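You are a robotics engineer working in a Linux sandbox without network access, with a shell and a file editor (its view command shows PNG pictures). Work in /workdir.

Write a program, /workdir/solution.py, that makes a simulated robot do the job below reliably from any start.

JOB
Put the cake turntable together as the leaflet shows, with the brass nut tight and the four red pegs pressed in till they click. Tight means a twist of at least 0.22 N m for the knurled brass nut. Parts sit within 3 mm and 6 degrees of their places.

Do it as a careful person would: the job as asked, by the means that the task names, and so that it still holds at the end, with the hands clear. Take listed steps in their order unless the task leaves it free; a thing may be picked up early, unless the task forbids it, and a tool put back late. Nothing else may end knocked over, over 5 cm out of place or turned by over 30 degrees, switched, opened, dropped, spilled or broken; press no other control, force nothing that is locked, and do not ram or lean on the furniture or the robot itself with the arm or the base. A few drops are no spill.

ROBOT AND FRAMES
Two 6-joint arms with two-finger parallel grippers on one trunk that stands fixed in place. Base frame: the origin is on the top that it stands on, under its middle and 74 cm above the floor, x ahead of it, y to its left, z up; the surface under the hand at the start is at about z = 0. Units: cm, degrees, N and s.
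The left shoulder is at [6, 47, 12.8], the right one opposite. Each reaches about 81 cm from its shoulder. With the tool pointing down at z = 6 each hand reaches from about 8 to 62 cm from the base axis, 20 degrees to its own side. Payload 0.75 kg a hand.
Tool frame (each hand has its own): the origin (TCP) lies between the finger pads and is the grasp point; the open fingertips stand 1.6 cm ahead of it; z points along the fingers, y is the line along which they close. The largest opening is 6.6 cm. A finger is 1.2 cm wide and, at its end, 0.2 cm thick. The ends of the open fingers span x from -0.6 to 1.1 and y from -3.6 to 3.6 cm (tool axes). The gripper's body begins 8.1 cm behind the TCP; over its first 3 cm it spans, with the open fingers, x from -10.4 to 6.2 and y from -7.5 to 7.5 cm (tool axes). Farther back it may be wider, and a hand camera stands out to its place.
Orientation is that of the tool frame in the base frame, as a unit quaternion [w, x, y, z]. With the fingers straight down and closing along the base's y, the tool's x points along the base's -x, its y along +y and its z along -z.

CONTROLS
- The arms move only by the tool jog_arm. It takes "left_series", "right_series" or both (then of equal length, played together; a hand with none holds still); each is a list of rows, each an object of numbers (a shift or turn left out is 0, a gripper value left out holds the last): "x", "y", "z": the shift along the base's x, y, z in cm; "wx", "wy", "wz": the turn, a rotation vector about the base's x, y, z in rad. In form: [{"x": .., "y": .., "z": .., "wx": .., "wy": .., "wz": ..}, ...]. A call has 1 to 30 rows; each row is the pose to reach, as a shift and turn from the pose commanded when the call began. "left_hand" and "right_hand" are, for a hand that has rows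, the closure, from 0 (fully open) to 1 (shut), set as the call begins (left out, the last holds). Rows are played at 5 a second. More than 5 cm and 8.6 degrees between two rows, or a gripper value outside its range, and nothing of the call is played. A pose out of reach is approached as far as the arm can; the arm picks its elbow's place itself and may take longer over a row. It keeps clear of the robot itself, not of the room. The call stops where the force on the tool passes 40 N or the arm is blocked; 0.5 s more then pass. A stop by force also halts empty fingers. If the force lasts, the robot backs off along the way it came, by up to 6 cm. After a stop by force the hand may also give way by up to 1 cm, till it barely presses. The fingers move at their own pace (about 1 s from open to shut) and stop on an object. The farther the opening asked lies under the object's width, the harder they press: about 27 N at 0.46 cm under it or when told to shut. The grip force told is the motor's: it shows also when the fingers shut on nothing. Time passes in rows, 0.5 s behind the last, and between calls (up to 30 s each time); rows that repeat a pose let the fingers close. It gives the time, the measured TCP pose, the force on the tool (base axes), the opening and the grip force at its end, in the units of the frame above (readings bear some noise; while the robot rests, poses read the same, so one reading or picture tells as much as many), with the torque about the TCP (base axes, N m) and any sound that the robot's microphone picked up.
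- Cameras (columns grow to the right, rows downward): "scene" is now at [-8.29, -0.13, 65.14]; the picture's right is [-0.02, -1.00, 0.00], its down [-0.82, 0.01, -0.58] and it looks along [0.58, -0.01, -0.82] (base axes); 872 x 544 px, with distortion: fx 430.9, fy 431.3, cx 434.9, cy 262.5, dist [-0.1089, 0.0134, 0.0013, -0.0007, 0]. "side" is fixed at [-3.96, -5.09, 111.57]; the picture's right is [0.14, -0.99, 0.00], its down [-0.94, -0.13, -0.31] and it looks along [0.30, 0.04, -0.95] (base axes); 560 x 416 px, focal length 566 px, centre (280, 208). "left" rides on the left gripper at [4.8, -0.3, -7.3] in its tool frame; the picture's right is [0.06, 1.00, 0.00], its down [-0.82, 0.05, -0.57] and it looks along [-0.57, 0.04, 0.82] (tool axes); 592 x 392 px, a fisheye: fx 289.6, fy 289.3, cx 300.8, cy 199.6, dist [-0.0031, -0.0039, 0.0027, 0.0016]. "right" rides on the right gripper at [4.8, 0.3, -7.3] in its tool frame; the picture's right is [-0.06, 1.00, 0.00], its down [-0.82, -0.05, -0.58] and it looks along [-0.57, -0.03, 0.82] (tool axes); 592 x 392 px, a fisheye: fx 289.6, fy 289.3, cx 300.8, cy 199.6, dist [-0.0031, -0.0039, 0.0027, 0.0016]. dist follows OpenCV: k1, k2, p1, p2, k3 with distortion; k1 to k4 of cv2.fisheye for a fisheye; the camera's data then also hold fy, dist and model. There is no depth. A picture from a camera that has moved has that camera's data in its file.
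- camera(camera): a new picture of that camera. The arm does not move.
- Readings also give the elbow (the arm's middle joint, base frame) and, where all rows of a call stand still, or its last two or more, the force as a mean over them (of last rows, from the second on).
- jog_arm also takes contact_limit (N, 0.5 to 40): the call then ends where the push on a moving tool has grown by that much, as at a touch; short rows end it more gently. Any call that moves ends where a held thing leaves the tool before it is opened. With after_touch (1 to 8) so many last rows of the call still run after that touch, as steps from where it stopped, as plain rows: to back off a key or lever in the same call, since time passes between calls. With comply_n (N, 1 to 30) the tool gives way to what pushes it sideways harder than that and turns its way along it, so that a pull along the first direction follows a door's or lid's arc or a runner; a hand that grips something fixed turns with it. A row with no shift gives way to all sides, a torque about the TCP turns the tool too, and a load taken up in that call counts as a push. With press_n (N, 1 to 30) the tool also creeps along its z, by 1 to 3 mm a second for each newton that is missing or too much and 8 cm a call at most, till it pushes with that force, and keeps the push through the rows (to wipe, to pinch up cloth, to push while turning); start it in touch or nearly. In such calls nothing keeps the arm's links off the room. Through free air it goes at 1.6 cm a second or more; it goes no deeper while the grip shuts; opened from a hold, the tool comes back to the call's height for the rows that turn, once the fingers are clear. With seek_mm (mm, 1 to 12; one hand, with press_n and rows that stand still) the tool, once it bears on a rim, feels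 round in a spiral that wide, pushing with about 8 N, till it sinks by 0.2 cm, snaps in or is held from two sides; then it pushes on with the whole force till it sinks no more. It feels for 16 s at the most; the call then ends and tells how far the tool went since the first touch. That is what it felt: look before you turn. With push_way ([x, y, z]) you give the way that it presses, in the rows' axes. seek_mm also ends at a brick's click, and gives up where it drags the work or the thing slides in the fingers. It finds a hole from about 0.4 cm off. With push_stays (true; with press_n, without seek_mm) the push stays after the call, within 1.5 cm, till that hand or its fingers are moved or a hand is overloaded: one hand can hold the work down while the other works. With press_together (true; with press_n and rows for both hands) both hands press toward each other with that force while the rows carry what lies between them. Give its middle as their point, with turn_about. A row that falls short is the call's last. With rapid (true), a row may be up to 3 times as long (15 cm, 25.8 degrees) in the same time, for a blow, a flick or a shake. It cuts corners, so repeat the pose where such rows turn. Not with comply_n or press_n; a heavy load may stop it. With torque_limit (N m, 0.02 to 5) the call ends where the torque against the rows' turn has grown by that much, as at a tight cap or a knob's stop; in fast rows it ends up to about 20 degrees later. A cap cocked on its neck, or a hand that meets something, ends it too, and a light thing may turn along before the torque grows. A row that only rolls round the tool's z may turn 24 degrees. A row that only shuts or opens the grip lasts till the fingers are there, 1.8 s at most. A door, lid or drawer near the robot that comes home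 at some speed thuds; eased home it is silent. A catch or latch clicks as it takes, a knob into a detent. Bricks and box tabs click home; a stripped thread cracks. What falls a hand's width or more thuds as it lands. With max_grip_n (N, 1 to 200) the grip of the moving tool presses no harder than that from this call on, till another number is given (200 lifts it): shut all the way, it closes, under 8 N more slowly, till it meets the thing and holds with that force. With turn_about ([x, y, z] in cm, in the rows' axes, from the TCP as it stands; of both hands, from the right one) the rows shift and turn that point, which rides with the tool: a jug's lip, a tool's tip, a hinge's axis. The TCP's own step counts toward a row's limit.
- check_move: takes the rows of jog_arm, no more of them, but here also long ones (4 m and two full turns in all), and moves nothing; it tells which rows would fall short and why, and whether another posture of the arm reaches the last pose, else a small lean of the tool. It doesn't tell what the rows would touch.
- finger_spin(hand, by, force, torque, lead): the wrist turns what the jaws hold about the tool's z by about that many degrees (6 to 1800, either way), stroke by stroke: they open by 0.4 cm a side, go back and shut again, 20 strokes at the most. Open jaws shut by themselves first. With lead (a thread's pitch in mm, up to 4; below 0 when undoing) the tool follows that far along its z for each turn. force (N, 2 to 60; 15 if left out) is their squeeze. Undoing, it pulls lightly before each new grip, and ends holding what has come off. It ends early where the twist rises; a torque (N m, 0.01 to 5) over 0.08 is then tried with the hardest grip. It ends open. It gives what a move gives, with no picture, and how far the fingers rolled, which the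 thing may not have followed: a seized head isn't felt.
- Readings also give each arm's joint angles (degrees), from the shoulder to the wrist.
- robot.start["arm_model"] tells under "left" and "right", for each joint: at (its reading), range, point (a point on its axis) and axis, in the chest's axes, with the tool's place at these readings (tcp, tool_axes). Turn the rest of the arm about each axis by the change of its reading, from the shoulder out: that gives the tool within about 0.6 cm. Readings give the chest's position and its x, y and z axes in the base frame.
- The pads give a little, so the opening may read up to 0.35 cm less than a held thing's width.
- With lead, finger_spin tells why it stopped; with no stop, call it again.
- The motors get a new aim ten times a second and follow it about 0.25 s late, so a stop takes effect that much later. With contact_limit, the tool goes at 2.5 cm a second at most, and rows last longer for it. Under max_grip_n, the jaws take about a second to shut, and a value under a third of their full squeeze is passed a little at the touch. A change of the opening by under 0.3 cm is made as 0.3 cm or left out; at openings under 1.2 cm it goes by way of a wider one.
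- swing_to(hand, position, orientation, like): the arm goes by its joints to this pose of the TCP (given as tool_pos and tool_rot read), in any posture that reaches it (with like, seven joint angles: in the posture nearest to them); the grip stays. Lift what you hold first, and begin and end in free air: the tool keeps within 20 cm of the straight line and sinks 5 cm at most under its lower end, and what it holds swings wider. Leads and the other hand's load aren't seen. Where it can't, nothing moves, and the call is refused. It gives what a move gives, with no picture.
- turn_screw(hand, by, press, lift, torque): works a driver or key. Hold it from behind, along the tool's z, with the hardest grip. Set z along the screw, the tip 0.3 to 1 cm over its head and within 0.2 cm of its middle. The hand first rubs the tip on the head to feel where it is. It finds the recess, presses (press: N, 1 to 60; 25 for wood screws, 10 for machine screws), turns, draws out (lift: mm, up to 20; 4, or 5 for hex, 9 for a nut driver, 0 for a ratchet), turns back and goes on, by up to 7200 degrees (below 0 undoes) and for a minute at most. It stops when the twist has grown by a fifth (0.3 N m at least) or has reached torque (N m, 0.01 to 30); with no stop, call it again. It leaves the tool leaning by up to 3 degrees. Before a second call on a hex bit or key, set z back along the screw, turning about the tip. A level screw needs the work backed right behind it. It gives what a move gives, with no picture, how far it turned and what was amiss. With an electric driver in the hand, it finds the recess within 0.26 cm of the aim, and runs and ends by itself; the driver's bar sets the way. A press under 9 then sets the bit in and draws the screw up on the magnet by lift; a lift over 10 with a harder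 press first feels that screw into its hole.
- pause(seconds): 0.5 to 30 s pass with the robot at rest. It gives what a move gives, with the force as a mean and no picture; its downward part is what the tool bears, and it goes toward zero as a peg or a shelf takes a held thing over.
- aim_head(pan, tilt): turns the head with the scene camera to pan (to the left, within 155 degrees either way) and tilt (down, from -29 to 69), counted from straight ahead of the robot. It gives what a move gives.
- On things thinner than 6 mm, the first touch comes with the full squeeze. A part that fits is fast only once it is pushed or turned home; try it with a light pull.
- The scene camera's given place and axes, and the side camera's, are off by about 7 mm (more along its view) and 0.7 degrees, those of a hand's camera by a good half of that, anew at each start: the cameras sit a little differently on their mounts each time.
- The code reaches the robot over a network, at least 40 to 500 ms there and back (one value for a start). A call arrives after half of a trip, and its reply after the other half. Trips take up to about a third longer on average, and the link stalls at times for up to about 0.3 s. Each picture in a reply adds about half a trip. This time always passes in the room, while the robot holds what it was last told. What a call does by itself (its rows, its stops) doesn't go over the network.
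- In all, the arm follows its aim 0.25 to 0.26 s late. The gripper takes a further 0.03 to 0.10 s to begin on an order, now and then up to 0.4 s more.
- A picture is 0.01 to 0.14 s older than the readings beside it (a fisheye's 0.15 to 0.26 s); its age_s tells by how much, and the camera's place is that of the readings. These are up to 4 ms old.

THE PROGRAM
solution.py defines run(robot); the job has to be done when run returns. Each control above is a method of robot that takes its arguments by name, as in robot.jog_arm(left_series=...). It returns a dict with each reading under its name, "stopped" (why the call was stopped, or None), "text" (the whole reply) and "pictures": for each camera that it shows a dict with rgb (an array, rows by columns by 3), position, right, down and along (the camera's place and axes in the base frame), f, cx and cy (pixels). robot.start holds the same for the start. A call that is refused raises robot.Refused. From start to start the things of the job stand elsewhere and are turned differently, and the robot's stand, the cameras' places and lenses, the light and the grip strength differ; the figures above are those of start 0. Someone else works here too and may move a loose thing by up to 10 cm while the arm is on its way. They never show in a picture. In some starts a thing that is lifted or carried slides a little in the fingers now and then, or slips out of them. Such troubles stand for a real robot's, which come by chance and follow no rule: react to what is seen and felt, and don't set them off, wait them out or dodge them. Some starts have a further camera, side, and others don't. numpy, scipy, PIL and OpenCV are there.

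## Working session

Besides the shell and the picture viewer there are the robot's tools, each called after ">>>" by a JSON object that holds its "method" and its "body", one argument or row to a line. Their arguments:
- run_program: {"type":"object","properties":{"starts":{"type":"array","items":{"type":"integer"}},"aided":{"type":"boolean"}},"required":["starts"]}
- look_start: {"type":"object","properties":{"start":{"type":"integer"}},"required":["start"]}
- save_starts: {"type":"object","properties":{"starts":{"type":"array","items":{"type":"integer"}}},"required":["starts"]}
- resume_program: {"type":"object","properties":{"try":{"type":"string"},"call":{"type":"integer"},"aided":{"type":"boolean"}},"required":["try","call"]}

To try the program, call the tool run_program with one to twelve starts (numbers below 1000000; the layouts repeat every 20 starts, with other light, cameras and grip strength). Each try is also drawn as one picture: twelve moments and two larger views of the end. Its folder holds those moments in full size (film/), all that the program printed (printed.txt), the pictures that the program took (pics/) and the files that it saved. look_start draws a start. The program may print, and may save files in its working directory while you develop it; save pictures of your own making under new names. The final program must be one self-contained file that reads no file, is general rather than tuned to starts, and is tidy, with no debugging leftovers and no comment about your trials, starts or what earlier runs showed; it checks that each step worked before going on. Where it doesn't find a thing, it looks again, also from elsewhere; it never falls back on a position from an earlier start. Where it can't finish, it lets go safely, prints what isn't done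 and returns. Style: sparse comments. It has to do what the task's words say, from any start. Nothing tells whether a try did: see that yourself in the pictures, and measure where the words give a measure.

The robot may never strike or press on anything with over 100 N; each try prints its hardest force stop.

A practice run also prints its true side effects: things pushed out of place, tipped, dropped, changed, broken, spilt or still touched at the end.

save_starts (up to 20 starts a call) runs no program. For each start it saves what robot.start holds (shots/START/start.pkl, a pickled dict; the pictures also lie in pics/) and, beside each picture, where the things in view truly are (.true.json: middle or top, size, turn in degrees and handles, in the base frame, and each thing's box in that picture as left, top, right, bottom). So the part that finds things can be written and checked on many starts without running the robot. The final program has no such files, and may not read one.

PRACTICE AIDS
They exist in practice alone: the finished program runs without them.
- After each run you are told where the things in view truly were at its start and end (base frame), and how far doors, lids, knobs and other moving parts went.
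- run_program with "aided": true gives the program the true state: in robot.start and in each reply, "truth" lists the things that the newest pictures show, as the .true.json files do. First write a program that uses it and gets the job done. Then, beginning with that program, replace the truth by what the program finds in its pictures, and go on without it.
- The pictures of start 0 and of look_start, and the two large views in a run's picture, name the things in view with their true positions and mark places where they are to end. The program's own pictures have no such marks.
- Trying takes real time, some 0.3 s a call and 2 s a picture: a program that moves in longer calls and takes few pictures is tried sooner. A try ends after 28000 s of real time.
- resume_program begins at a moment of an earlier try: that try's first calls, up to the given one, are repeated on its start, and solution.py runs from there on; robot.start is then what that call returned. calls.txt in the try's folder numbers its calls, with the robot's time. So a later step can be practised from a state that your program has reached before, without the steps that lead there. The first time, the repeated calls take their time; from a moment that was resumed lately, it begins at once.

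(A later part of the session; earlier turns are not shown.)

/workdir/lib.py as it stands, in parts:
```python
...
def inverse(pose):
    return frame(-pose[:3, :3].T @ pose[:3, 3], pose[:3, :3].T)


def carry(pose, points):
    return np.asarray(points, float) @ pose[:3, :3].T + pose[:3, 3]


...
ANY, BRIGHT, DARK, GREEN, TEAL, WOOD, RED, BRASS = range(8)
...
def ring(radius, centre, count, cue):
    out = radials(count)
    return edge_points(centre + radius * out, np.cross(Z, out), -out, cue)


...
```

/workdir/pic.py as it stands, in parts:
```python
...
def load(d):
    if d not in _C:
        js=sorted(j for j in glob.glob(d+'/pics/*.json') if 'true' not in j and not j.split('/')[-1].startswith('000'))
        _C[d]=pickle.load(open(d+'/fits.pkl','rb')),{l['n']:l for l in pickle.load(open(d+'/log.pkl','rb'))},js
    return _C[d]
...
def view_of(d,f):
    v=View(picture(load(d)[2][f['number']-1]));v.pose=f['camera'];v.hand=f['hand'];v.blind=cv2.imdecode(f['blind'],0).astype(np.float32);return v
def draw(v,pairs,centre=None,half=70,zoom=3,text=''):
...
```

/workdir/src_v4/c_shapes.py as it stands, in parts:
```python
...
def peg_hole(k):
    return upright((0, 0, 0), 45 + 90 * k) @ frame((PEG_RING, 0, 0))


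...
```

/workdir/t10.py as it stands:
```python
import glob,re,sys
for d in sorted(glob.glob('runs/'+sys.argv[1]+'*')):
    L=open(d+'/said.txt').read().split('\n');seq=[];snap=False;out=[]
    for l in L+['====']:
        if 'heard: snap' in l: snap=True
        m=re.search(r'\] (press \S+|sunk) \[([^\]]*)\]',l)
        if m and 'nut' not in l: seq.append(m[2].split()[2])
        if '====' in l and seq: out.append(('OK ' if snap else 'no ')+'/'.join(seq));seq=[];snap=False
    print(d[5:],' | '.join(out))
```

```bash
cd /workdir; python3 t10.py 031; awk '/===== fit_peg/{c++} c>=5 && c<=11' runs/031_start118/said.txt | cut -c1-150 | head -130
```

```text
031_start112 OK -0.38/-0.18/0.18 | OK -0.47/-0.46/-0.16/0.25 | no -0.45/-0.43/-0.41/-0.41/-0.39 | OK -0.64/-0.35/-0.13/0.13 | OK -0.64/-0.36/0.02
031_start113 OK -0.64/-0.32/0.06 | no -0.66/-0.61/-0.62 | OK -0.53/-0.22/0.07 | OK -0.59/-0.37/-0. | OK -0.64/-0.4/-0.01
031_start114 OK -0.54/-0.27/0.09 | OK -0.61/-0.28/0.08 | OK -0.58/-0.29/0.06 | OK -0.49/-0.29/0.05
031_start115 OK -0.5/-0.32/0.04 | OK -0.45/-0.26/0.11 | OK -0.62/-0.35/0. | OK -0.53/-0.3/0.08
031_start116 OK -0.46/-0.22/0.12 | OK -0.44/-0.14/0.26 | OK -0.45/-0.47/-0.05/0.25 | OK -0.64/-0.43/-0.03
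031_start117 OK -0.46/-0.3/0.09 | OK -0.56/-0.23/0.1 | OK -0.59/-0.33/0.01 | OK -0.63/-0.43/-0.03
031_start118 no -0.58/-0.56/-0.54/-0.53/-0.51 | no -0.5/-0.5/-0.48/-0.48/-0.47 | OK -0.59/-0.3/-0.01/0.15 | OK -0.6/-0.22/0.14 | no -0.54/-0.55/-0.55/-0.51/-0.49 | no -0.55/-0.56/-0.55/-0.55/-0.5 | no -0.49/-0.5/-0.49/-0.49/-0.44 | no -0.53/-0.5/-0.5/-0.48/-0.48 | no -0.44/-0.44/-0.45/-0.44/-0.46 | no -0.49/-0.49/-0.5/-0.53/-0.49 | no -0.41/-0.39/-0.41/-0.41/-0.39 | no -0.58/-0.55/-0.52/-0.51/-0.49 | no -0.59/-0.62/-0.59/-0.6/-0.61 | no -0.62/-0.6/-0.61 | no -0.54/-0.54/-0.54/-0.53/-0.54 | no -0.6/-0.62/-0.61 | no -0.62/-0.59/-0.63 | no -0.6/-0.59/-0.6
031_start119 OK -0.32/-0.04/0.27 | OK -0.5/-0.31/0.01 | no -0.47/-0.47/-0.44/-0.46/-0.45 | OK -0.48/-0.18/0.17 | OK -0.55/-0.4/-0.05
031_start120 OK -0.68/-0.39/-0.04 | OK -0.62/-0.31/0.06 | OK -0.62/-0.36/0. | OK -0.7/-0.4/-0.28/0.03
031_start121 no -0.7/-0.72/-0.72 | no -1.09/-1.08/-1.09 | no -1.07/-1.07/-1.07 | no -0.69/-0.68/-0.69 | OK -0.7/-0.72/-0.38/-0.01 | OK -0.51/-0.26/0.08 | no -0.83/-0.81/-0.83 | OK -0.4/-0.14/0.23 | no -1.04/-1.05/-1.05 | OK -0.68/-0.43/-0.08
031_start122 OK -0.67/-0.38/0.04 | OK -0.57/-0.27/0.08 | OK -0.64/-0.41/-0.03 | OK -0.58/-0.24/0.06
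031_start123 OK -0.6/-0.33/0.06 | OK -0.43/-0.25/0.1 | OK -0.46/-0.3/0.08 | OK -0.68/-0.45/-0.02
[436 631s] ===== fit_peg
[438 635s] left stand [18.69 26.41  3.04] rv[-0.1 -0.1 -0.9] 160 0.96 [-0.   1.  -1.6 -1.3  3.3 -0.1]
[439 637s] miss [ 0.04 -0.04 -0.03 -0.16 -0.12  0.2 ]
[440 637s] left stand [18.72 26.36  3.02] rv[-0.2  0.  -1.8] 117 0.98 [-0.   1.2 -1.8 -1.2  3.5  0. ]
[441 639s] miss [-0.04  0.   -0.03  0.52 -0.25 -0.33]
[442 639s] left stand [18.77 26.23  3.04] rv[-0.   0.1 -1.9] 112 0.96 [-0.   1.1 -1.8 -1.2  3.5  0.2]
[444 642s] width peg 1.66 [-0.32  0.   -0.84] rv[ -78.6 -141.4   14.6]
[446 647s] held [-0.09  0.   -0.01  0.01 -0.27 -0.  ] 26 1.0 1.66
[446 647s] marks [ 0.02  0.02 -0.   -0.    0.    0.58] 31 0.87
[446 647s] left platter [36.23  2.13 11.3 ] rv[ 0.1 -0.1 -7.5] 183 0.79 [-0.   0.9 -2.  -1.8  3.2  0.1]
[446 647s] detail [0.02 0.02] 28 1.0
[446 647s] to go [ 0.02  0.22 -2.24]
[448 648s] held [-0.09  0.   -0.01 -0.   -0.22  0.  ] 26 1.0 1.66
[448 648s] marks [ 0.03  0.01 -0.    0.    0.   -0.25] 34 0.88
[448 648s] left platter [36.24  2.12 11.34] rv[ 0.1 -0.  -7.5] 187 0.8 [-0.   0.9 -2.  -1.8  3.2  0.1]
[448 648s] detail [0.03 0.01] 28 1.0
[448 648s] to go [-0.16 -0.02 -2.07]
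[449 650s] settled [ 0.   -0.02 -1.16]
[450 651s] sunk [ 0.    0.21 -0.54] [ 2.8 -6.8 10.9]
[451 653s] press 12 [-0.07  0.34 -0.55] [ 2.6 -4.1 12.5]
[452 655s] press 16 [-0.17  0.43 -0.55] [ 1.2 -3.  17.7]
[453 656s] press 20 [-0.25  0.65 -0.51] [ 2.1 -1.4 21.5]
[454 658s] press 20.0 [-0.32  0.75 -0.49] [ 2.4 -4.7 23.9]
[457 660s] TROUBLE the peg did not go in
[458 662s] ===== fit_peg
[460 663s] held [-0.09  0.   -0.06  0.01 -0.07 -0.  ] 26 0.92 1.66
[460 663s] marks [ 0.01  0.01  0.   -0.    0.01 -1.84] 11 0.91
[460 663s] left platter [36.17  2.28 11.3 ] rv[ 0.1  0.1 -8.5] 156 0.86 [-0.   0.9 -2.  -1.8  3.1  0.1]
[460 663s] detail [0. 0.] 0 0.0
[460 663s] to go [ 0.07  0.11 -0.56]
[462 664s] held [-0.11  0.01 -0.04  0.01 -0.   -0.  ] 25 0.92 1.66
[462 664s] marks [ 0.02  0.01 -0.   -0.    0.   -1.07] 27 0.85
[462 664s] left platter [36.23  2.24 11.32] rv[ 0.   0.  -8.9] 173 0.77 [-0.   0.9 -2.  -1.8  3.1  0.1]
[462 664s] detail [0.03 0.01] 16 1.0
[462 664s] to go [ 0.15 -0.08 -1.54]
[468 671s] settled [-0.04  0.04 -1.2 ]
[469 672s] sunk [-0.01  0.14 -0.55] [  4.7 -11.7   3.4]
[470 674s] press 12 [-0.13  0.41 -0.56] [ 2.8 -5.5 12.5]
[471 676s] press 16 [-0.27  0.59 -0.55] [ 2.  -2.7 17.6]
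[472 677s] press 20 [-0.37  0.77 -0.55] [ 1.2 -1.8 20.7]
[473 679s] press 20.5 [-0.49  0.92 -0.5 ] [ 0.8 -0.8 23.2]
[476 682s] TROUBLE the peg did not go in
[477 684s] ===== fit_peg
[479 684s] held [-0.14  0.   -0.03  0.01  0.03 -0.  ] 24 0.92 1.66
[479 684s] marks [ 0.02  0.01 -0.   -0.    0.01 -2.1 ] 34 0.82
[479 684s] left platter [36.2   2.19 11.33] rv[  0.1   0.1 -11.1] 186 0.82 [-0.   1.  -2.  -1.8  3.   0.1]
[479 684s] detail [0.02 0.02] 28 1.0
[479 684s] to go [-0.15  0.25 -1.99]
[481 686s] held [-0.13  0.   -0.04 -0.01  0.08  0.  ] 24 0.92 1.66
[481 686s] marks [ 0.02  0.02 -0.   -0.    0.    0.29] 36 0.83
[481 686s] left platter [36.21  2.19 11.32] rv[ -0.    0.1 -11. ] 187 0.72 [-0.   1.  -2.  -1.8  3.   0.1]
[481 686s] detail [0.02 0.02] 28 1.0
[481 686s] to go [ 0.    0.01 -2.09]
[484 689s] settled [-0.01  0.01 -1.  ]
[485 691s] sunk [-0.02  0.01 -0.49] [  4.4 -11.2   3.5]
[486 692s] press 12 [-0.15  0.33 -0.5 ] [ 2.9 -5.6 13.6]
[487 694s] press 16 [-0.28  0.51 -0.49] [ 1.5 -3.2 17.3]
[488 696s] press 20 [-0.44  0.73 -0.49] [ 1.4 -2.5 22.6]
[489 697s] press 21.0 [-0.51  0.85 -0.44] [ 0.1 -2.  24.1]
[492 700s] TROUBLE the peg did not go in
[493 702s] ===== fit_peg
[495 703s] held [-0.19  0.01 -0.02  0.01  0.07 -0.  ] 24 0.75 1.66
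[495 703s] marks [-0.02 -0.01 -0.   -0.    0.   -7.34] 21 0.81
[495 703s] left platter [36.24  2.25 11.28] rv[  0.    0.  -17.4] 148 0.86 [-0.   1.  -2.  -1.8  3.   0.1]
[495 703s] detail [0. 0.] 0 0.0
[495 703s] to go [-0.34  0.48 -0.37]
[497 704s] held [-0.2   0.01 -0.02  0.    0.   -0.  ] 24 0.75 1.66
[497 704s] marks [ 0.02  0.01  0.   -0.01 -0.   -0.44] 36 0.86
[497 704s] left platter [36.28  2.22 11.29] rv[ -0.1   0.1 -17.4] 180 0.88 [-0.   1.  -2.  -1.8  3.   0.1]
[497 704s] detail [0.03 0.  ] 18 1.0
[497 704s] to go [ 0.01 -0.19 -1.77]
[503 711s] settled [ 0.08  0.04 -0.7 ]
[506 714s] held [-0.21  0.02 -0.01  0.01  0.03 -0.  ] 24 0.79 1.66
[506 714s] marks [ 0.02  0.02  0.   -0.01 -0.01 -0.55] 38 0.87
[506 714s] left platter [36.28  2.17 11.28] rv[ -0.1   0.1 -17.6] 181 0.86 [-0.   1.  -2.  -1.8  3.   0.2]
[506 714s] detail [0.04 0.  ] 20 1.0
[506 714s] to go [-0.08 -0.13 -1.79]
[507 715s] settled [ 0.03  0.01 -1.14]
[508 717s] sunk [ 0.01  0.27 -0.53] [ 2.4 -5.5  9.8]
[509 719s] press 12 [-0.09  0.45 -0.5 ] [ 2.5 -4.7 13.7]
[510 720s] press 16 [-0.18  0.61 -0.5 ] [ 0.8 -2.3 17.8]
[511 722s] press 20 [-0.23  0.8  -0.48] [ 1.1 -3.6 22.8]
[512 724s] press 21.5 [-0.27  0.9  -0.48] [ 1.7 -2.  24.7]
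[515 726s] TROUBLE the peg did not go in
[516 728s] ===== fit_peg
[518 729s] held [-0.2   0.01 -0.02  0.01  0.06 -0.  ] 24 0.79 1.66
[518 729s] marks [ 0.03  0.01  0.   -0.   -0.    0.65] 33 0.85
[518 729s] left platter [36.37  2.06 11.35] rv[ -0.    0.2 -16.5] 175 0.89 [-0.   1.  -2.  -1.7  3.   0.2]
[518 729s] detail [0.04 0.  ] 11 1.0
[518 729s] to go [ 0.06 -0.4  -1.64]
[520 730s] held [-0.22  0.02 -0.01 -0.    0.04  0.  ] 24 0.79 1.66
[520 730s] marks [ 0.02  0.01  0.   -0.   -0.   -0.32] 41 0.85
[520 730s] left platter [36.35  2.02 11.29] rv[ -0.1   0.  -16.7] 180 0.87 [-0.   1.  -2.  -1.7  3.   0.2]
[520 730s] detail [0.03 0.01] 28 0.96
[520 730s] to go [-0.1  -0.06 -2.06]
[522 732s] settled [ 0.02 -0.03 -0.79]
[523 734s] sunk [-0.14  0.19 -0.44] [ 3.9 -8.2  8.6]
[524 736s] press 12 [-0.2   0.38 -0.44] [ 3.1 -4.9 13.1]
[525 737s] press 16 [-0.27  0.58 -0.45] [ 2.  -2.8 17.4]
[526 739s] press 20 [-0.36  0.74 -0.44] [ 2.7 -2.5 22.9]
[527 740s] press 22.0 [-0.45  0.89 -0.46] [ 0.  -0.4 24.2]
[530 743s] TROUBLE the peg did not go in
[531 745s] ===== fit_peg
[533 746s] held [-0.2   0.01 -0.03  0.01  0.07 -0.  ] 24 0.83 1.66
[533 746s] marks [-0.01 -0.01 -0.   -0.   -0.   -3.61] 20 0.95
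[533 746s] left platter [36.19  2.12 11.29] rv[  0.   -0.1 -19.4] 147 0.88 [-0.   1.  -2.  -1.8  3.   0.3]
[533 746s] detail [0. 0.] 0 0.0
[533 746s] to go [-0.22  0.04 -0.43]
[535 747s] held [-0.21  0.01 -0.02  0.01  0.12 -0.  ] 24 0.79 1.66
[535 747s] marks [ 0.02  0.01  0.   -0.   -0.   -0.06] 38 0.89
[535 747s] left platter [36.2   2.04 11.29] rv[ -0.1   0.1 -19.3] 173 0.88 [-0.   1.  -2.  -1.7  3.   0.3]
[535 747s] detail [ 0.03 -0.  ] 19 1.0
[535 747s] to go [ 0.12 -0.17 -1.74]
[536 749s] settled [ 0.02 -0.01 -1.31]
[537 751s] sunk [ 0.01  0.04 -0.49] [  5.8 -10.6   2.4]
[538 752s] press 12 [-0.14  0.35 -0.49] [ 2.5 -4.4 13.2]
[539 754s] press 16 [-0.26  0.58 -0.5 ] [ 1.5 -2.9 17.2]
[540 756s] press 20 [-0.41  0.82 -0.53] [ 0.9 -2.5 22.3]
[541 757s] press 22.5 [-0.51  1.06 -0.49] [ 3.5 -2.6 23.5]
[544 760s] TROUBLE the peg did not go in
[545 761s] ===== fit_peg
[547 762s] held [-0.22  0.   -0.02  0.01  0.1  -0.  ] 24 0.79 1.66
[547 762s] marks [ 0.02  0.01  0.   -0.    0.    2.38] 34 0.88
[547 762s] left platter [36.25  2.08 11.34] rv[  0.1   0.1 -16.9] 163 0.88 [-0.   1.  -2.  -1.7  3.   0.3]
[547 762s] detail [ 0.02 -0.01] 12 1.0
[547 762s] to go [ 0.46 -0.19 -1.42]
[549 764s] held [-0.23  0.02 -0.01 -0.    0.11  0.  ] 24 0.79 1.66
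[549 764s] marks [ 0.02  0.01 -0.    0.    0.    0.08] 41 0.88
[549 764s] left platter [36.26  2.11 11.34] rv[  0.   -0.  -16.7] 174 0.89 [-0.   1.  -2.  -1.7  3.   0.3]
[549 764s] detail [0.03 0.01] 28 1.0
```

```bash
cd /workdir; ls runs/031_start118 | grep -E "^v0(44|46|48|50|52)"; cat dev.py | head -90; cat pic.py
```

```text
v0440_stand.jpg
v0442_stand.jpg
v0446_held.jpg
v0446_platter.jpg
v0448_held.jpg
v0448_platter.jpg
v0460_held.jpg
v0460_platter.jpg
v0462_held.jpg
v0462_platter.jpg
v0481_held.jpg
v0481_platter.jpg
v0506_held.jpg
v0506_platter.jpg
v0520_held.jpg
v0520_platter.jpg
import pickle as _pk,base64 as _b64,zlib as _zl,traceback as _tb,re as _re
np.set_printoptions(precision=2,suppress=True,linewidth=200)
_OUT=open('said.txt','w',buffering=1)
def note(*a): print(*a,file=_OUT)
_LOG=[];_FITS=[];_JOB=[None];_STATEOF=lambda:{k:copy.copy(getattr(_JOB[0],k)) for k in('in_rack','in_base','in_stand','in_platter','done')};_STATE=None
class _Spy:
    def __init__(s,robot): s._r=robot; s.start=robot.start; s.Refused=robot.Refused; s.n=0; s.truth=robot.start.get('truth'); s.t=0; s.pictures=0
    def __getattr__(s,name):
        f=getattr(s._r,name)
        def call(**kw):
            r=f(**kw); s.n+=1; s.pictures+=name=='camera'
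            if r.get('truth') is not None: s.truth=r['truth']
            s.t=r.get('time',s.t)
            _LOG.append(dict(n=s.n,name=name,kw=kw,r={k:v for k,v in r.items() if k not in('pictures',)}))
            extra=[l for l in r['text'].split('\n') if l and not l.startswith(('left','right','chest','head','time','taken','stops so far'))]
            if extra or r['stopped']: note('   #',s.n,name,[e.replace('; the commanded pose is now the measured one','') for e in extra or [r['stopped']]])
            return r
        return call
_SPY=[None]
def say(*a):
    if a and isinstance(a[0],str) and a[0][:3].isupper(): print(f'[{_SPY[0].n}]',*a)
    note(f'[{_SPY[0].n} {_SPY[0].t:.0f}s]',*[round(float(x),2) if isinstance(x,(float,np.floating)) else x for x in a])
def show(p): return f'{p[:3,3]} rv{np.degrees(rotvec(p[:3,:3])).round(1)}'
def off(a,b): return difference(a,b)*[1,1,1,57.3,57.3,57.3]
def truth(word,near=None,within=3):
    t=[(x['centre'],x['yaw'],x['tilt']) for x in (_SPY[0].truth or []) if word in x['name']]
    return [x for x in t if near is None or length(np.array(x[0][:2])-near[:2])<within]
def snap(view,name,*pairs):
    im=cv2.resize(np.clip(255*(view.rgb/255)**.8,0,255).astype(np.uint8)[:,:,::-1],None,fx=2,fy=2,interpolation=cv2.INTER_CUBIC)
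    for shape,pose in pairs:
        pts,tg,n,found=view.matches(shape,pose,2.5);px=view.project(pts)
        for p,t,f in zip(px,tg,found): cv2.circle(im,tuple(((p+.5)*2).astype(int)),2,(255,0,255) if f and length(p-t)<1 else (0,0,255),-1)
    _FITS.append(dict(n=_SPY[0].n,name=name,number=getattr(view,'number',None),camera=view.pose,hand=getattr(view,'hand',None),poses=[p for _,p in pairs],blind=cv2.imencode('.png',(view.blind>.5).astype(np.uint8))[1],state=_STATEOF()))
    cv2.putText(im,f'{_SPY[0].n} {name}',(8,30),0,1,(0,255,0),2)
    cv2.imwrite(f'v{_SPY[0].n:04d}_{name}.jpg',im,[1,85])
def _plain(o,skip): return {k:v for k,v in vars(o).items() if k not in skip}
def checkpoint(job,name):
    st=dict(n=_SPY[0].n,job=_plain(job,('robot','left','right','arms')),
            arms=[dict(_plain(a,('robot','rays','reply','chain','partner')),chain=vars(a.chain),part=a.part and a.part.name) for a in job.arms],lens=job.lens_for_dev)
    _pk.dump(st,open(f's{_SPY[0].n:04d}_{name}.pkl','wb'));say('=====',name)
def _restore(spy):
    st=_pk.loads(_zl.decompress(_b64.b64decode(_STATE)));spy.n=st['n']
    job=Job.__new__(Job);vars(job).update(st['job']);job.robot=spy;arms=[]
    for d,lens in zip(st['arms'],st['lens']):
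        a=Arm.__new__(Arm);c=Chain.__new__(Chain);vars(c).update(d['chain']);vars(a).update(d);a.chain=c;a.part=a.part and globals()[a.part.upper()+'_PART'];a.robot=spy;a.sounds=[]
        v=View.__new__(View);v.centre,v.focal,shape=lens;v.blind=np.zeros(shape);a.rays=v.rays();arms.append(a)
    job.left,job.right=job.arms=tuple(arms);job.left.partner,job.right.partner=job.right,job.left
    return job
def experiment(job):
    job.work()
    if job.pan is not None: job.robot.camera(camera='scene')
def run(robot):
    spy=_Spy(robot);_SPY[0]=spy
    try:
        if _STATE: job=_restore(spy)
        else:
            job=Job(spy);job.lens_for_dev=[(v.centre,v.focal,v.blind.shape) for v in (View(robot.start['pictures'][s]) for s in('left','right'))]
        _JOB[0]=job;experiment(job)
    except Exception: note(_tb.format_exc());print(_tb.format_exc()[-250:])
    finally: _pk.dump(_LOG,open('log.pkl','wb'));_pk.dump(_FITS,open('fits.pkl','wb'))
import pickle,glob,json,numpy as np,cv2
from lib import *
np.set_printoptions(precision=2,suppress=True,linewidth=200)
_C={}
def load(d):
    if d not in _C:
        js=sorted(j for j in glob.glob(d+'/pics/*.json') if 'true' not in j and not j.split('/')[-1].startswith('000'))
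        _C[d]=pickle.load(open(d+'/fits.pkl','rb')),{l['n']:l for l in pickle.load(open(d+'/log.pkl','rb'))},js
    return _C[d]
def picture(j):
    p=json.load(open(j));p['rgb']=cv2.imread(j[:-5]+'.png')[:,:,::-1];return p
def view_of(d,f):
    v=View(picture(load(d)[2][f['number']-1]));v.pose=f['camera'];v.hand=f['hand'];v.blind=cv2.imdecode(f['blind'],0).astype(np.float32);return v
def draw(v,pairs,centre=None,half=70,zoom=3,text=''):
    im=cv2.resize(np.clip(255*(v.rgb/255)**.75,0,255).astype(np.uint8)[:,:,::-1],None,fx=zoom,fy=zoom,interpolation=cv2.INTER_CUBIC)
    for shape,pose in pairs:
        pts,tg,n,found=v.matches(shape,pose,2.5);px=v.project(pts)
        for p,t,f in zip(px,tg,found): cv2.circle(im,tuple(((p+.5)*zoom).astype(int)),1,(255,0,255) if f and length(p-t)<1 else (0,0,255),-1)
    if centre is not None:
        c=(v.project(centre)*zoom).astype(int);h=half*zoom;im=cv2.copyMakeBorder(im,h,h,h,h,0)[c[1]:c[1]+2*h,c[0]:c[0]+2*h].copy()
    cv2.putText(im,text,(3,16),0,.55,(0,255,0),1);return im
```

```bash
cd /workdir; cat > t11.py <<'EOF'
import sys
from pic import *
d=sys.argv[1];ns=list(map(int,sys.argv[2:]))
F,L,js=load(d);ims=[]
for n in ns:
    fh=[f for f in F if f['n']==n and f['name']=='held'][0];fp=[f for f in F if f['n']==n and f['name']=='platter'][0]
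    v=view_of(d,fh);k=len(fp['state']['in_platter'])
    hole=fp['poses'][0]@peg_hole(k)
    v2=view_of(d,fp)
    c=carry(fh['poses'][0],-1.6*Z)
    a=draw(v,[(peg_shape,fh['poses'][0])],c,60,5,str(n))
    b=draw(v2,[(lambda e:ring(.4,(0,0,0),28,DARK),hole)],carry(fp['hand']@inverse(fh['hand']),c),60,5,str(n))
    ims.append(np.vstack([a,b]))
cv2.imwrite('m1.png',np.hstack(ims))
EOF
python3 t11.py runs/031_start118 448 481 520; grep -n "def peg_shape" -A22 src/c_shapes.py; grep -n "PEG_PART\|class Part" -A1 src/c_shapes.py
```

```text
97:def peg_shape(eye):
98-    return silhouette([(PEG_RADIUS - .08, 0), (PEG_RADIUS, -.08), (PEG_RADIUS, -PEG_HEAD)], eye, RED, 36, 7)
99-
100-
101-def spindle_shape(eye, showing=SPINDLE):
102-    edges = silhouette([(.43, 0), (SPINDLE_RADIUS, -.17), (SPINDLE_RADIUS, .17 - SPINDLE), (.43, -SPINDLE)], eye, ANY, 28, 7)
103-    return edges[edges[:, 2] > -showing - .01]
104-
105-
106-def held_spindle(eye):
107-    edges = spindle_shape(eye)
108-    return np.vstack([edges[edges[:, 2] < -.01], ring(.42, 0, 28, BRIGHT)])
109-
110-
111-def stand_shape(eye, filled=range(5)):
112-    edges = board(1.6, 11.2, STAND_TOP - MAT, eye)
113-    parts = []
114-    for k in filled:
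115-        seat = stand_slot(k)
116-        own = carry(inverse(seat), eye)
117-        edges = unhidden(edges, eye, PEG_RADIUS + .1 if k else SPINDLE_RADIUS + .1, -3, 0, seat)
118-        parts.append(moved(peg_shape(own) if k else spindle_shape(own, 1.2), seat))
119-    return np.vstack([edges] + parts)
228:class Part:
229-    """A part: its outline, convex pieces that cover it, its width in a grip, how it can shift there."""
--
239:PEG_PART = Part('peg', peg_shape, [cylinder(PEG_RADIUS + .1, -PEG_HEAD - .1, .1), cylinder(.45, -PEG - .1, 0)], 2 * PEG_RADIUS)
240-COVER_PART = Part('cover', lambda eye: cover_shape(eye, ANY), [], 2 * HUB_RADIUS)
```

View /workdir/m1.png

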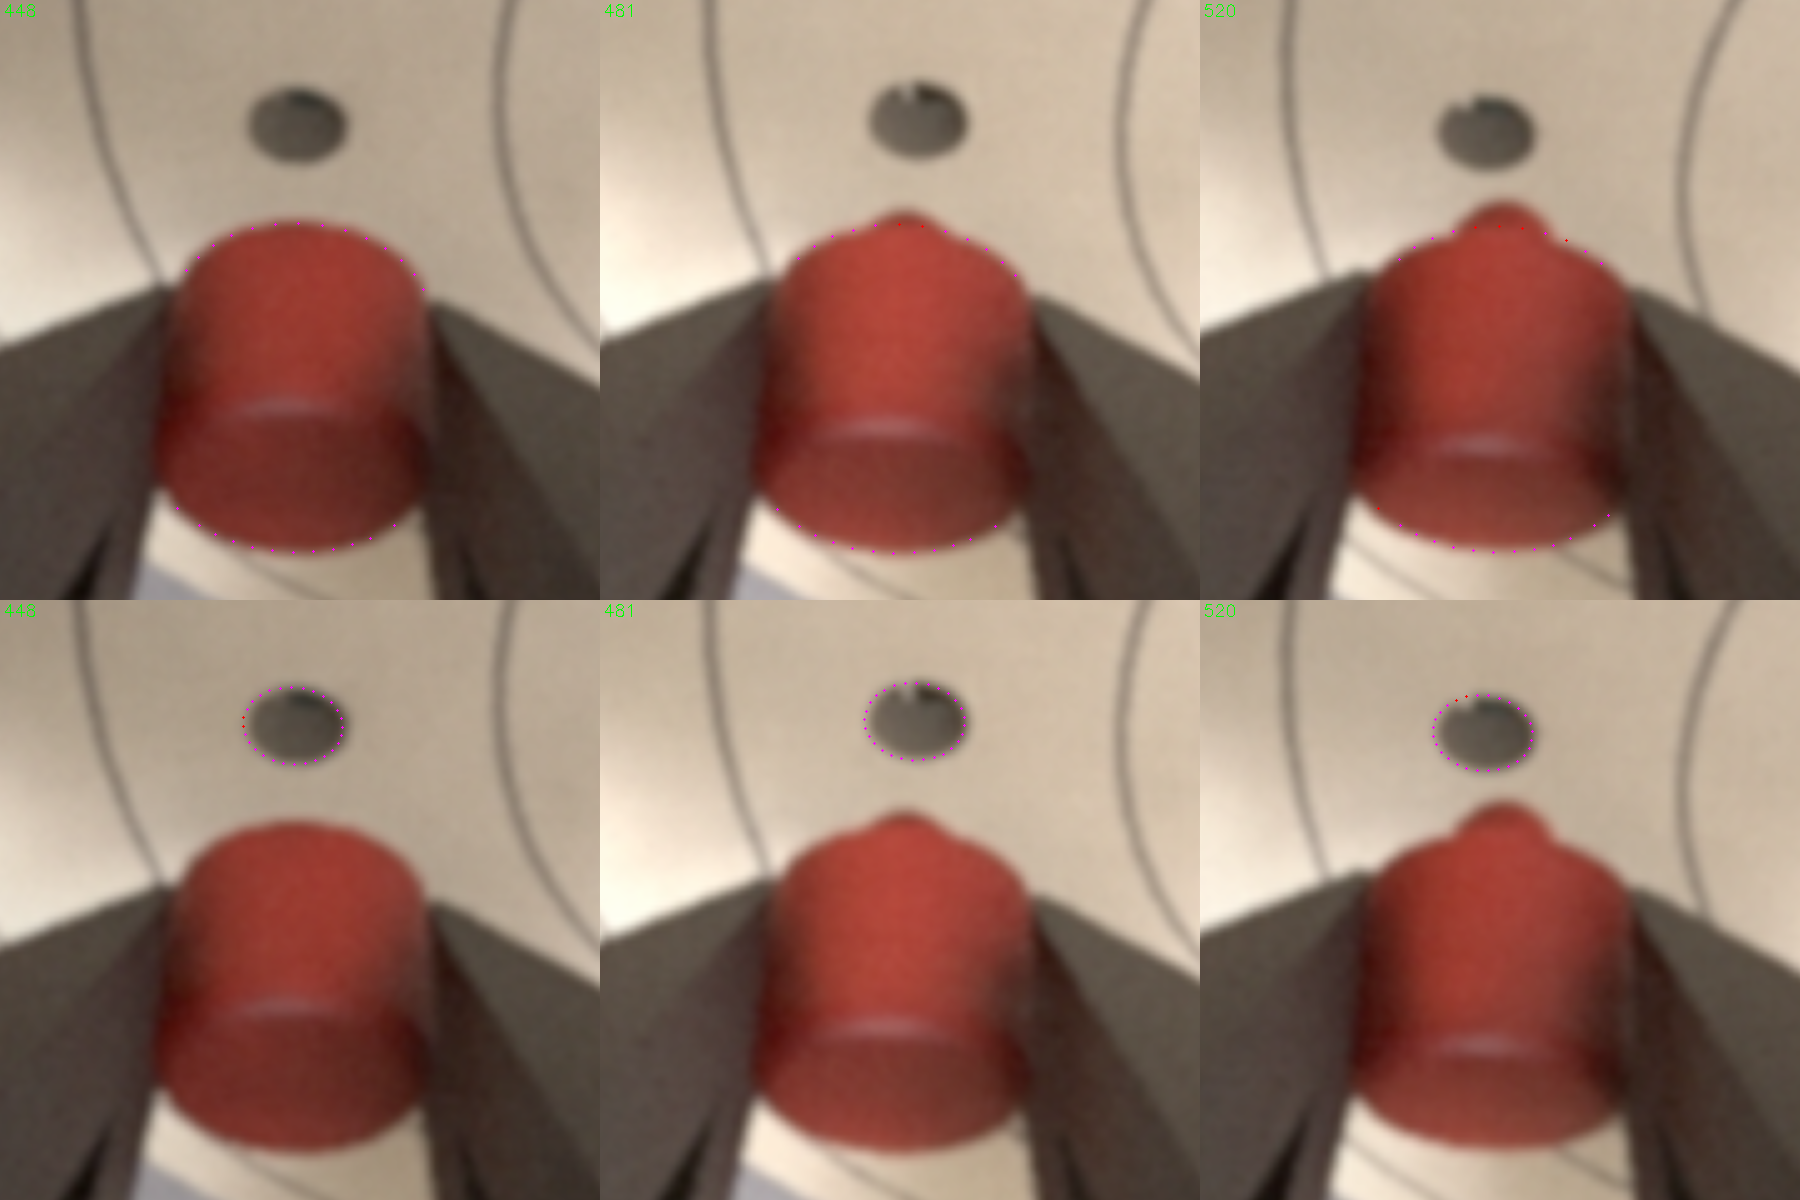

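```bash
cd /workdir; sed -n 226,241p src/c_shapes.py; python3 - <<'EOF'
from pic import *
F,L,js=load('runs/031_start118')
for n in (448,481,520,549,700):
    if n in L: print(n,[t for t in L[n]['r'].get('truth') or [] if 'peg' in t['name'] or 'platter' in t['name']])
EOF
ls runs/031_start118/pics | tail -4; sed -n 1,254p src/b_vision.py
```

```text
class Part:
    """A part: its outline, convex pieces that cover it, its width in a grip, how it can shift there."""

    def __init__(self, name, shape, hulls, width, shift=(.15, .1, .12, 1, 1.5, 1)):
        self.name, self.shape, self.hulls, self.width, self.shift = name, shape, hulls, width, shift


ROLLER_PART = Part('roller', roller_shape, [carry(AXLE_ALONG_X, cylinder(*size)) for size in ((1.75, -.85, .85), (.38, -1.6, 1.6))],
                   1.4, (.4, .15, .3, 2, .1, 2))
NUT_PART = Part('nut', nut_shape, [cylinder(.5, -NUT - .1, .1) + 1.88 * way for way in radials(24)], 2 * NUT_RADIUS, (.4, .15, .3, .5, .8, .5))
SPINDLE_PART = Part('spindle', held_spindle, [cylinder(SPINDLE_RADIUS + .1, -SPINDLE - .1, .1)], 2 * SPINDLE_RADIUS)
PEG_PART = Part('peg', peg_shape, [cylinder(PEG_RADIUS + .1, -PEG_HEAD - .1, .1), cylinder(.45, -PEG - .1, 0)], 2 * PEG_RADIUS)
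COVER_PART = Part('cover', lambda eye: cover_shape(eye, ANY), [], 2 * HUB_RADIUS)
PLATTER_PART = Part('platter', platter_shape, [], .95)
448 [{'name': 'turntable platter', 'centre': [37.2, 3.0, 9.9], 'size': [22.0, 22.0, 2.6], 'yaw': -97.0, 'tilt': 0, 'foot_top_z': [8.6, 11.2]}, {'name': 'stop peg', 'centre': [42.4, 7.0, 11.6], 'size': [1.8, 1.8, 2.2], 'yaw': -86.0, 'tilt': 1, 'foot_top_z': [10.5, 12.8]}, {'name': 'stop peg', 'centre': [33.2, 8.2, 11.6], 'size': [1.8, 1.8, 2.2], 'yaw': -94.0, 'tilt': 1, 'foot_top_z': [10.5, 12.7]}, {'name': 'stop peg', 'centre': [32.1, -0.9, 13.8], 'size': [1.8, 1.8, 2.2], 'yaw': -95.0, 'tilt': 1, 'foot_top_z': [12.7, 14.9]}]
481 [{'name': 'turntable platter', 'centre': [37.1, 3.1, 9.9], 'size': [22.0, 22.0, 2.6], 'yaw': -101.0, 'tilt': 0, 'foot_top_z': [8.6, 11.2]}, {'name': 'stop peg', 'centre': [42.6, 6.8, 11.6], 'size': [1.8, 1.8, 2.2], 'yaw': -90.0, 'tilt': 1, 'foot_top_z': [10.5, 12.7]}, {'name': 'stop peg', 'centre': [33.4, 8.6, 11.6], 'size': [1.8, 1.8, 2.2], 'yaw': -97.0, 'tilt': 1, 'foot_top_z': [10.5, 12.7]}, {'name': 'stop peg', 'centre': [31.6, -0.5, 13.9], 'size': [1.8, 1.8, 2.2], 'yaw': -94.0, 'tilt': 7, 'foot_top_z': [12.6, 15.1]}]
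520 [{'name': 'turntable platter', 'centre': [37.2, 3.0, 9.9], 'size': [22.0, 22.0, 2.6], 'yaw': -106.0, 'tilt': 0, 'foot_top_z': [8.7, 11.2]}, {'name': 'stop peg', 'centre': [43.0, 6.2, 11.6], 'size': [1.8, 1.8, 2.2], 'yaw': -95.0, 'tilt': 1, 'foot_top_z': [10.5, 12.8]}, {'name': 'stop peg', 'centre': [34.0, 8.8, 11.6], 'size': [1.8, 1.8, 2.2], 'yaw': -103.0, 'tilt': 1, 'foot_top_z': [10.5, 12.7]}, {'name': 'stop peg', 'centre': [31.4, 0.2, 13.9], 'size': [1.8, 1.8, 2.2], 'yaw': -95.0, 'tilt': 13, 'foot_top_z': [12.6, 15.3]}]
549 [{'name': 'turntable platter', 'centre': [37.1, 3.1, 9.9], 'size': [22.0, 22.0, 2.6], 'yaw': -106.0, 'tilt': 0, 'foot_top_z': [8.7, 11.2]}, {'name': 'stop peg', 'centre': [42.9, 6.2, 11.6], 'size': [1.8, 1.8, 2.2], 'yaw': -95.0, 'tilt': 0, 'foot_top_z': [10.5, 12.8]}, {'name': 'stop peg', 'centre': [33.9, 8.9, 11.6], 'size': [1.8, 1.8, 2.2], 'yaw': -103.0, 'tilt': 1, 'foot_top_z': [10.5, 12.7]}, {'name': 'stop peg', 'centre': [31.2, 0.0, 14.0], 'size': [1.8, 1.8, 2.2], 'yaw': -95.0, 'tilt': 13, 'foot_top_z': [12.6, 15.3]}]
700 [{'name': 'turntable platter', 'centre': [37.2, 3.0, 9.9], 'size': [22.0, 22.0, 2.6], 'yaw': -119.0, 'tilt': 0, 'foot_top_z': [8.6, 11.2]}, {'name': 'stop peg', 'centre': [43.6, 4.8, 11.6], 'size': [1.8, 1.8, 2.2], 'yaw': -108.0, 'tilt': 0, 'foot_top_z': [10.5, 12.8]}, {'name': 'stop peg', 'centre': [35.5, 9.4, 11.6], 'size': [1.8, 1.8, 2.2], 'yaw': -116.0, 'tilt': 0, 'foot_top_z': [10.5, 12.7]}, {'name': 'stop peg', 'centre': [30.5, 1.3, 12.4], 'size': [1.8, 1.8, 2.2], 'yaw': -93.0, 'tilt': 5, 'foot_top_z': [11.1, 13.6]}]
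768_left.json
768_left.png
786_scene.json
786_scene.png


# An outline is an array of edge points: place, tangent, inward direction, colour cue.
ANY, BRIGHT, DARK, GREEN, TEAL, WOOD, RED, BRASS = range(8)
CUES = np.array([[.33, .33, .33], [.33, .33, .33], [-.33, -.33, -.33], [0, 1, 0], [-1, .6, .4],
                 [1, 0, -1], [1, -1, 0], [.5, .5, -1]], np.float32)


def edge_points(places, tangents, inward, cue):
    places = np.atleast_2d(places)
    return np.hstack([places, np.broadcast_to(tangents, places.shape),
                      np.broadcast_to(inward, places.shape), np.full((len(places), 1), cue)])


def line(a, b, count, inward, cue):
    a, b = np.asarray(a, float), np.asarray(b, float)
    steps = (np.arange(count)[:, None] + .5) / count
    return edge_points(a + steps * (b - a), unit(b - a), inward, cue)


def radials(count):
    angles = (np.arange(count) + .5) * 2 * np.pi / count
    return np.c_[np.cos(angles), np.sin(angles), np.zeros(count)]


def cylinder(radius, low, high):
    return np.vstack([radius * radials(32) + z * Z for z in (low, high)])


def ring(radius, centre, count, cue):
    out = radials(count)
    return edge_points(centre + radius * out, np.cross(Z, out), -out, cue)


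def moved(edges, pose):
    rotation = pose[:3, :3].T
    return np.hstack([carry(pose, edges[:, :3]), edges[:, 3:6] @ rotation, edges[:, 6:9] @ rotation, edges[:, 9:]])


def around(edges, count):
    return np.vstack([moved(edges, upright((0, 0, 0), 360 * k / count)) for k in range(count)])


def silhouette(profile, eye, cue, count, per_cm=5):
    """Outline of a convex turned body; its profile runs (radius, z) from the top down."""
    profile = np.asarray(profile, float)
    slopes = np.diff(profile, axis=0)
    normals = np.vstack([[0, 1], unit(np.c_[-slopes[:, 1], slopes[:, 0]]), [0, -1]])
    out, parts = radials(count), []
    for (radius, z), above, below in zip(profile, normals, normals[1:]):
        places = radius * out + z * Z
        faces = [n[0] * out + n[1] * Z for n in (above, below)]
        front = [((eye - places) * face).sum(1) > 0 for face in faces]
        parts.append(edge_points(places, np.cross(Z, out), -faces[0] - faces[1], cue)[front[0] != front[1]])
    for a, b, normal in zip(profile, profile[1:], normals[1:]):
        cosine = (normal[0] * a[0] - normal[1] * (eye[2] - a[1])) / (normal[0] * length(eye[:2]) + 1e-9)
        if abs(cosine) < 1:
            for angle in np.arctan2(eye[1], eye[0]) + np.array([1, -1]) * np.arccos(cosine):
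                way = np.array([np.cos(angle), np.sin(angle), 0])
                parts.append(line(a[0] * way + a[1] * Z, b[0] * way + b[1] * Z, int(length(b - a) * per_cm),
                                  -normal[0] * way - normal[1] * Z, cue))
    return np.vstack(parts)


def unhidden(edges, eye, radius, low, high, pose=np.eye(4)):
    """The edge points whose line of sight misses a cylinder."""
    back = inverse(pose)
    start = carry(back, edges[:, :3])
    way = carry(back, eye) - start
    ends = (np.array([[low], [high]]) - start[:, 2]) / np.where(abs(way[:, 2]) < 1e-9, 1e-9, way[:, 2])
    first, last = np.maximum(ends.min(0), 0), np.minimum(ends.max(0), 1)
    nearest = np.clip(-(start * way)[:, :2].sum(1) / ((way[:, :2] ** 2).sum(1) + 1e-9), first, last)
    return edges[(first >= last) | (length(start[:, :2] + nearest[:, None] * way[:, :2]) > radius)]


def sample(image, pixels):
    flat = np.asarray(pixels, np.float32).reshape(pixels.shape[0], -1, 2)
    values = cv2.remap(image, flat, None, cv2.INTER_LINEAR, borderMode=cv2.BORDER_REPLICATE)
    return values.reshape(pixels.shape[:-1] + image.shape[2:])


class Fit:
    """A pose found in a picture, with how many edge points were in view and what share agreed."""

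    def __init__(self, pose, seen=0, share=0.0, doubt=None):
        self.pose, self.seen, self.share, self.doubt = pose, seen, share, doubt

    def good(self, share=.55, seen=30):
        return self.share >= share and self.seen >= seen


def best_of(fits):
    return max(fits, key=lambda fit: fit.share * fit.seen / (fit.seen + 12))


class View:
    def __init__(self, picture):
        axes = np.array([picture[k] for k in ('right', 'down', 'along')], float).T
        self.pose = frame(picture['position'], spin(rotvec(axes)))
        self.focal = np.array([picture['f'], picture.get('fy', picture['f'])])
        self.centre = np.array([picture['cx'], picture['cy']])
        self.fisheye = picture.get('model') == 'fisheye'
        self.dist = np.r_[picture.get('dist', ()), np.zeros(5)]
        self.rgb = cv2.GaussianBlur(np.asarray(picture['rgb'], np.float32), (0, 0), .6)
        self.log = np.log(self.rgb + 14)
        self.blind = np.ones(self.rgb.shape[:2], np.float32)
        self.blind[3:-3, 3:-3] = 0

    def lens(self, points):
        x, y, z = points[..., 0], points[..., 1], points[..., 2]
        k = self.dist
        if self.fisheye:
            radius = np.hypot(x, y) + 1e-9
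            angle = np.arctan2(radius, z)
            a2 = angle * angle
            gain = angle * (1 + a2 * (k[0] + a2 * (k[1] + a2 * (k[2] + a2 * k[3])))) / radius
            return np.stack([x * gain, y * gain], -1) * self.focal + self.centre
        x, y = np.clip(x / np.maximum(z, 1e-3), -1.6, 1.6), np.clip(y / np.maximum(z, 1e-3), -1.6, 1.6)
        r2 = x * x + y * y
        gain = 1 + r2 * (k[0] + r2 * (k[1] + r2 * k[4]))
        return np.stack([x * gain + 2 * k[2] * x * y + k[3] * (r2 + 2 * x * x),
                         y * gain + 2 * k[3] * x * y + k[2] * (r2 + 2 * y * y)], -1) * self.focal + self.centre

    def project(self, points):
        return self.lens((np.asarray(points, float) - self.pose[:3, 3]) @ self.pose[:3, :3])

    def rays(self):
        """Each pixel's direction in a fisheye's own axes."""
        rows, columns = np.indices(self.blind.shape)
        offset = (np.stack([columns, rows], -1) - self.centre) / self.focal
        angle = length(offset)
        return np.dstack([unit(offset) * np.sin(angle)[..., None], np.cos(angle)]).astype(np.float32)

    def visible(self, points):
        return sample(self.blind, self.project(points)[:, None])[:, 0] < .1

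    def colours(self, points):
        """Log colours at those of the points that are in view."""
        return sample(self.log, self.project(points)[:, None])[:, 0][self.visible(points)]

    def hide(self, pose, *hulls):
        """Leaves out the parts of the picture that convex bodies cover."""
        self.blind = self.blind.copy()
        for hull in hulls:
            cv2.fillConvexPoly(self.blind, cv2.convexHull(self.project(carry(pose, hull)).round().astype(np.int32)), 1)

    def edges(self, shape, pose):
        """A shape's edge points in the world, with their pixels and inward normals."""
        edges = moved(shape(carry(inverse(pose), self.pose[:3, 3])), pose)
        pixels = self.project(edges[:, :3])
        normals = unit(self.project(edges[:, :3] + .01 * edges[:, 3:6]) - pixels)[:, ::-1] * [1, -1]
        inward = self.project(edges[:, :3] + .01 * edges[:, 6:9]) - pixels
        normals *= np.where((normals * inward).sum(1) < 0, -1, 1)[:, None]
        return edges[:, :3], pixels, normals, edges[:, 9].astype(int)

    def matches(self, shape, pose, reach):
        """For each visible edge point, the nearest fitting step in colour along its normal."""
        points, pixels, normals, cues = self.edges(shape, pose)
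        keep = sample(self.blind, pixels[:, None])[:, 0] < .1
        points, pixels, normals, cues = points[keep], pixels[keep], normals[keep], cues[keep]
        if not len(points):
            return points, pixels, normals, np.zeros(0, bool)
        steps = np.arange(-reach - 1.5, reach + 1.6, .5)
        grid = pixels[:, None] + steps[:, None] * normals[:, None]
        along = normals[:, None, ::-1] * [1, -1]
        colours = sum(sample(self.rgb, grid + k * along) for k in (-1, 0, 1)) / 3
        change = np.log((colours[:, 5:-1] + 14) / (colours[:, 1:-5] + 14))
        strength = np.where(cues[:, None] == ANY, .6 * length(change), np.einsum('nkc,nc->nk', change, CUES[cues]))
        strength *= sample(self.blind, grid[:, 3:-3]) < .5
        steps, rows = steps[3:-3], np.arange(len(points))
        padded = np.pad(strength, ((0, 0), (1, 1)), constant_values=9)
        peaks = (strength >= padded[:, :-2]) & (strength >= padded[:, 2:])
        best = np.argmax(peaks * np.sqrt(np.clip(strength, 0, .6)) * (1 - .5 * (steps / reach) ** 2), 1)
        slope = np.einsum('nkc,nc->nk', colours[:, 4:-2] - colours[:, 2:-4],
                          colours[rows, best + 5] - colours[rows, best + 1])
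        weight = np.maximum(slope, 0) ** 3 * (abs(steps - steps[best, None]) < 1.3) + 1e-9
        offsets = (weight * steps).sum(1) / weight.sum(1)
        return points, pixels + offsets[:, None] * normals, normals, peaks[rows, best] & (strength[rows, best] > .05)

    def refine(self, shape, pose, spread, prior=None, reaches=(6, 4, 3, 2.5)):
        """Robust fit of a shape's pose; spread is the prior's width in cm (3) and degrees (3)."""
        prior = pose if prior is None else prior
        stiffness = 1 / (np.asarray(spread, float) * np.r_[1, 1, 1, np.radians([1, 1, 1])]) ** 2
        for reach in reaches:
            points, targets, normals, found = self.matches(shape, pose, reach)
            if found.sum() < 6:
                return Fit(pose, len(points))
            own = carry(inverse(pose), points)
            for _ in range(3):
                points = carry(pose, own)
                misses = ((self.project(points) - targets) * normals).sum(1)
                pull = np.stack([((self.project(points + 1e-3 * axis) - targets) * normals).sum(1) - misses
                                 for axis in (X, Y, Z)], 1) / 1e-3
                jacobian = np.hstack([pull, np.cross(points - pose[:3, 3], pull)])
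                weights = found / (1 + (misses / (.35 * reach)) ** 2) ** 2
                weighted = jacobian.T * weights
                doubt = np.linalg.inv(weighted @ jacobian + np.diag(stiffness))
                pose = nudged(pose, -doubt @ (weighted @ misses + stiffness * difference(pose, prior)))
        return Fit(pose, len(points), float(np.mean(found & (abs(misses) < 1.0))), doubt)

    def search(self, shape, pose, span, spread, yaws=(0,), tries=4):
        """Best fit within span (cm along x, y, z) of a pose."""
        distance = length(pose[:3, 3] - self.pose[:3, 3])
        step = max(2.5 * distance / self.focal[0], np.sqrt(span[0] * span[1]) / 14)
        blur = step * self.focal[0] / distance
        axes = [np.arange(-(s // d), s // d + 1) * d for s, d in zip(span, (step, step, 2.5 * step))]
        shifts = np.stack(np.meshgrid(*axes), -1).reshape(-1, 3)
        soft = cv2.GaussianBlur(self.log, (0, 0), .4 * blur)
        options = []
        for yaw in yaws:
            start = frame(pose[:3, 3], turn(Z, yaw) @ pose[:3, :3])
            points, _, normals, cues = self.edges(shape, start)
            chosen = np.random.default_rng(0).permutation(len(points))[:140]
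            pixels = self.project(points[chosen] + shifts[:, None])
            across = .7 * blur * normals[chosen]
            change = sample(soft, pixels + across) - sample(soft, pixels - across)
            strength = np.einsum('gnc,nc->gn', change, CUES[cues[chosen]])
            strength = np.where(cues[chosen] == ANY, .6 * abs(strength), strength)
            seen = sample(self.blind, pixels) < .1
            scores = (np.clip(strength, -.1, .25) * seen).sum(1) / (seen.sum(1) + 12)
            options += [(scores[k], shifted(start, shifts[k])) for k in np.argsort(-scores)[:40]]
        starts = []
        for _, start in sorted(options, key=lambda option: -option[0]):
            if len(starts) < tries and all(length(difference(start, s) * [1, 1, .4, 0, 0, 6]) > 2.2 * step for s in starts):
                starts.append(start)
        reaches = (max(6, 1.8 * blur), max(5, blur), 4, 3, 2.5)
        return best_of(self.refine(shape, start, spread, pose, reaches) for start in starts)

    def hunt(self, shape, pose, span, yaws=(0,)):
        """Best fit of a thing that may lie at any tilt near a pose."""
        fits = []
        for tilt in [np.eye(3)] + [turn(axis, angle) for angle in (10, 25) for axis in radials(6)]:
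            start = frame(pose[:3, 3], tilt @ pose[:3, :3])
            fits.append(self.search(shape, start, span, (3, 3, 3, 8, 8, 3 + np.ptp(yaws)), yaws, tries=2))
            if fits[-1].good(.85):
                break
        return best_of(fits)

    def peaks(self, cue, z, kernel, count=3, scale=3):
        """Places at a height where a colour cue best matches a kernel, a function of x and y."""
        xs, ys = np.arange(2, 66, 1 / scale), np.arange(-58, 62, 1 / scale)
        pixels = self.project(np.stack(np.broadcast_arrays(xs[:, None], ys, z), -1))
        near = np.arange(-24 * scale, 24 * scale + 1) / scale
        weights = kernel(near[:, None], near[None]).astype(np.float32)
        for sign in (1, -1):
            weights[weights * sign > 0] /= abs(weights[weights * sign > 0].sum())
        response = cv2.filter2D(sample(cue, pixels), -1, weights, borderType=cv2.BORDER_REPLICATE)
        response[sample(self.blind, pixels) > .1] = -9
        places = []
        for _ in range(count):
            i, j = np.unravel_index(response.argmax(), response.shape)
            places.append(np.array([xs[i], ys[j], z]))
            cv2.circle(response, (int(j), int(i)), 3 * scale, -9, -1)
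        return places
```

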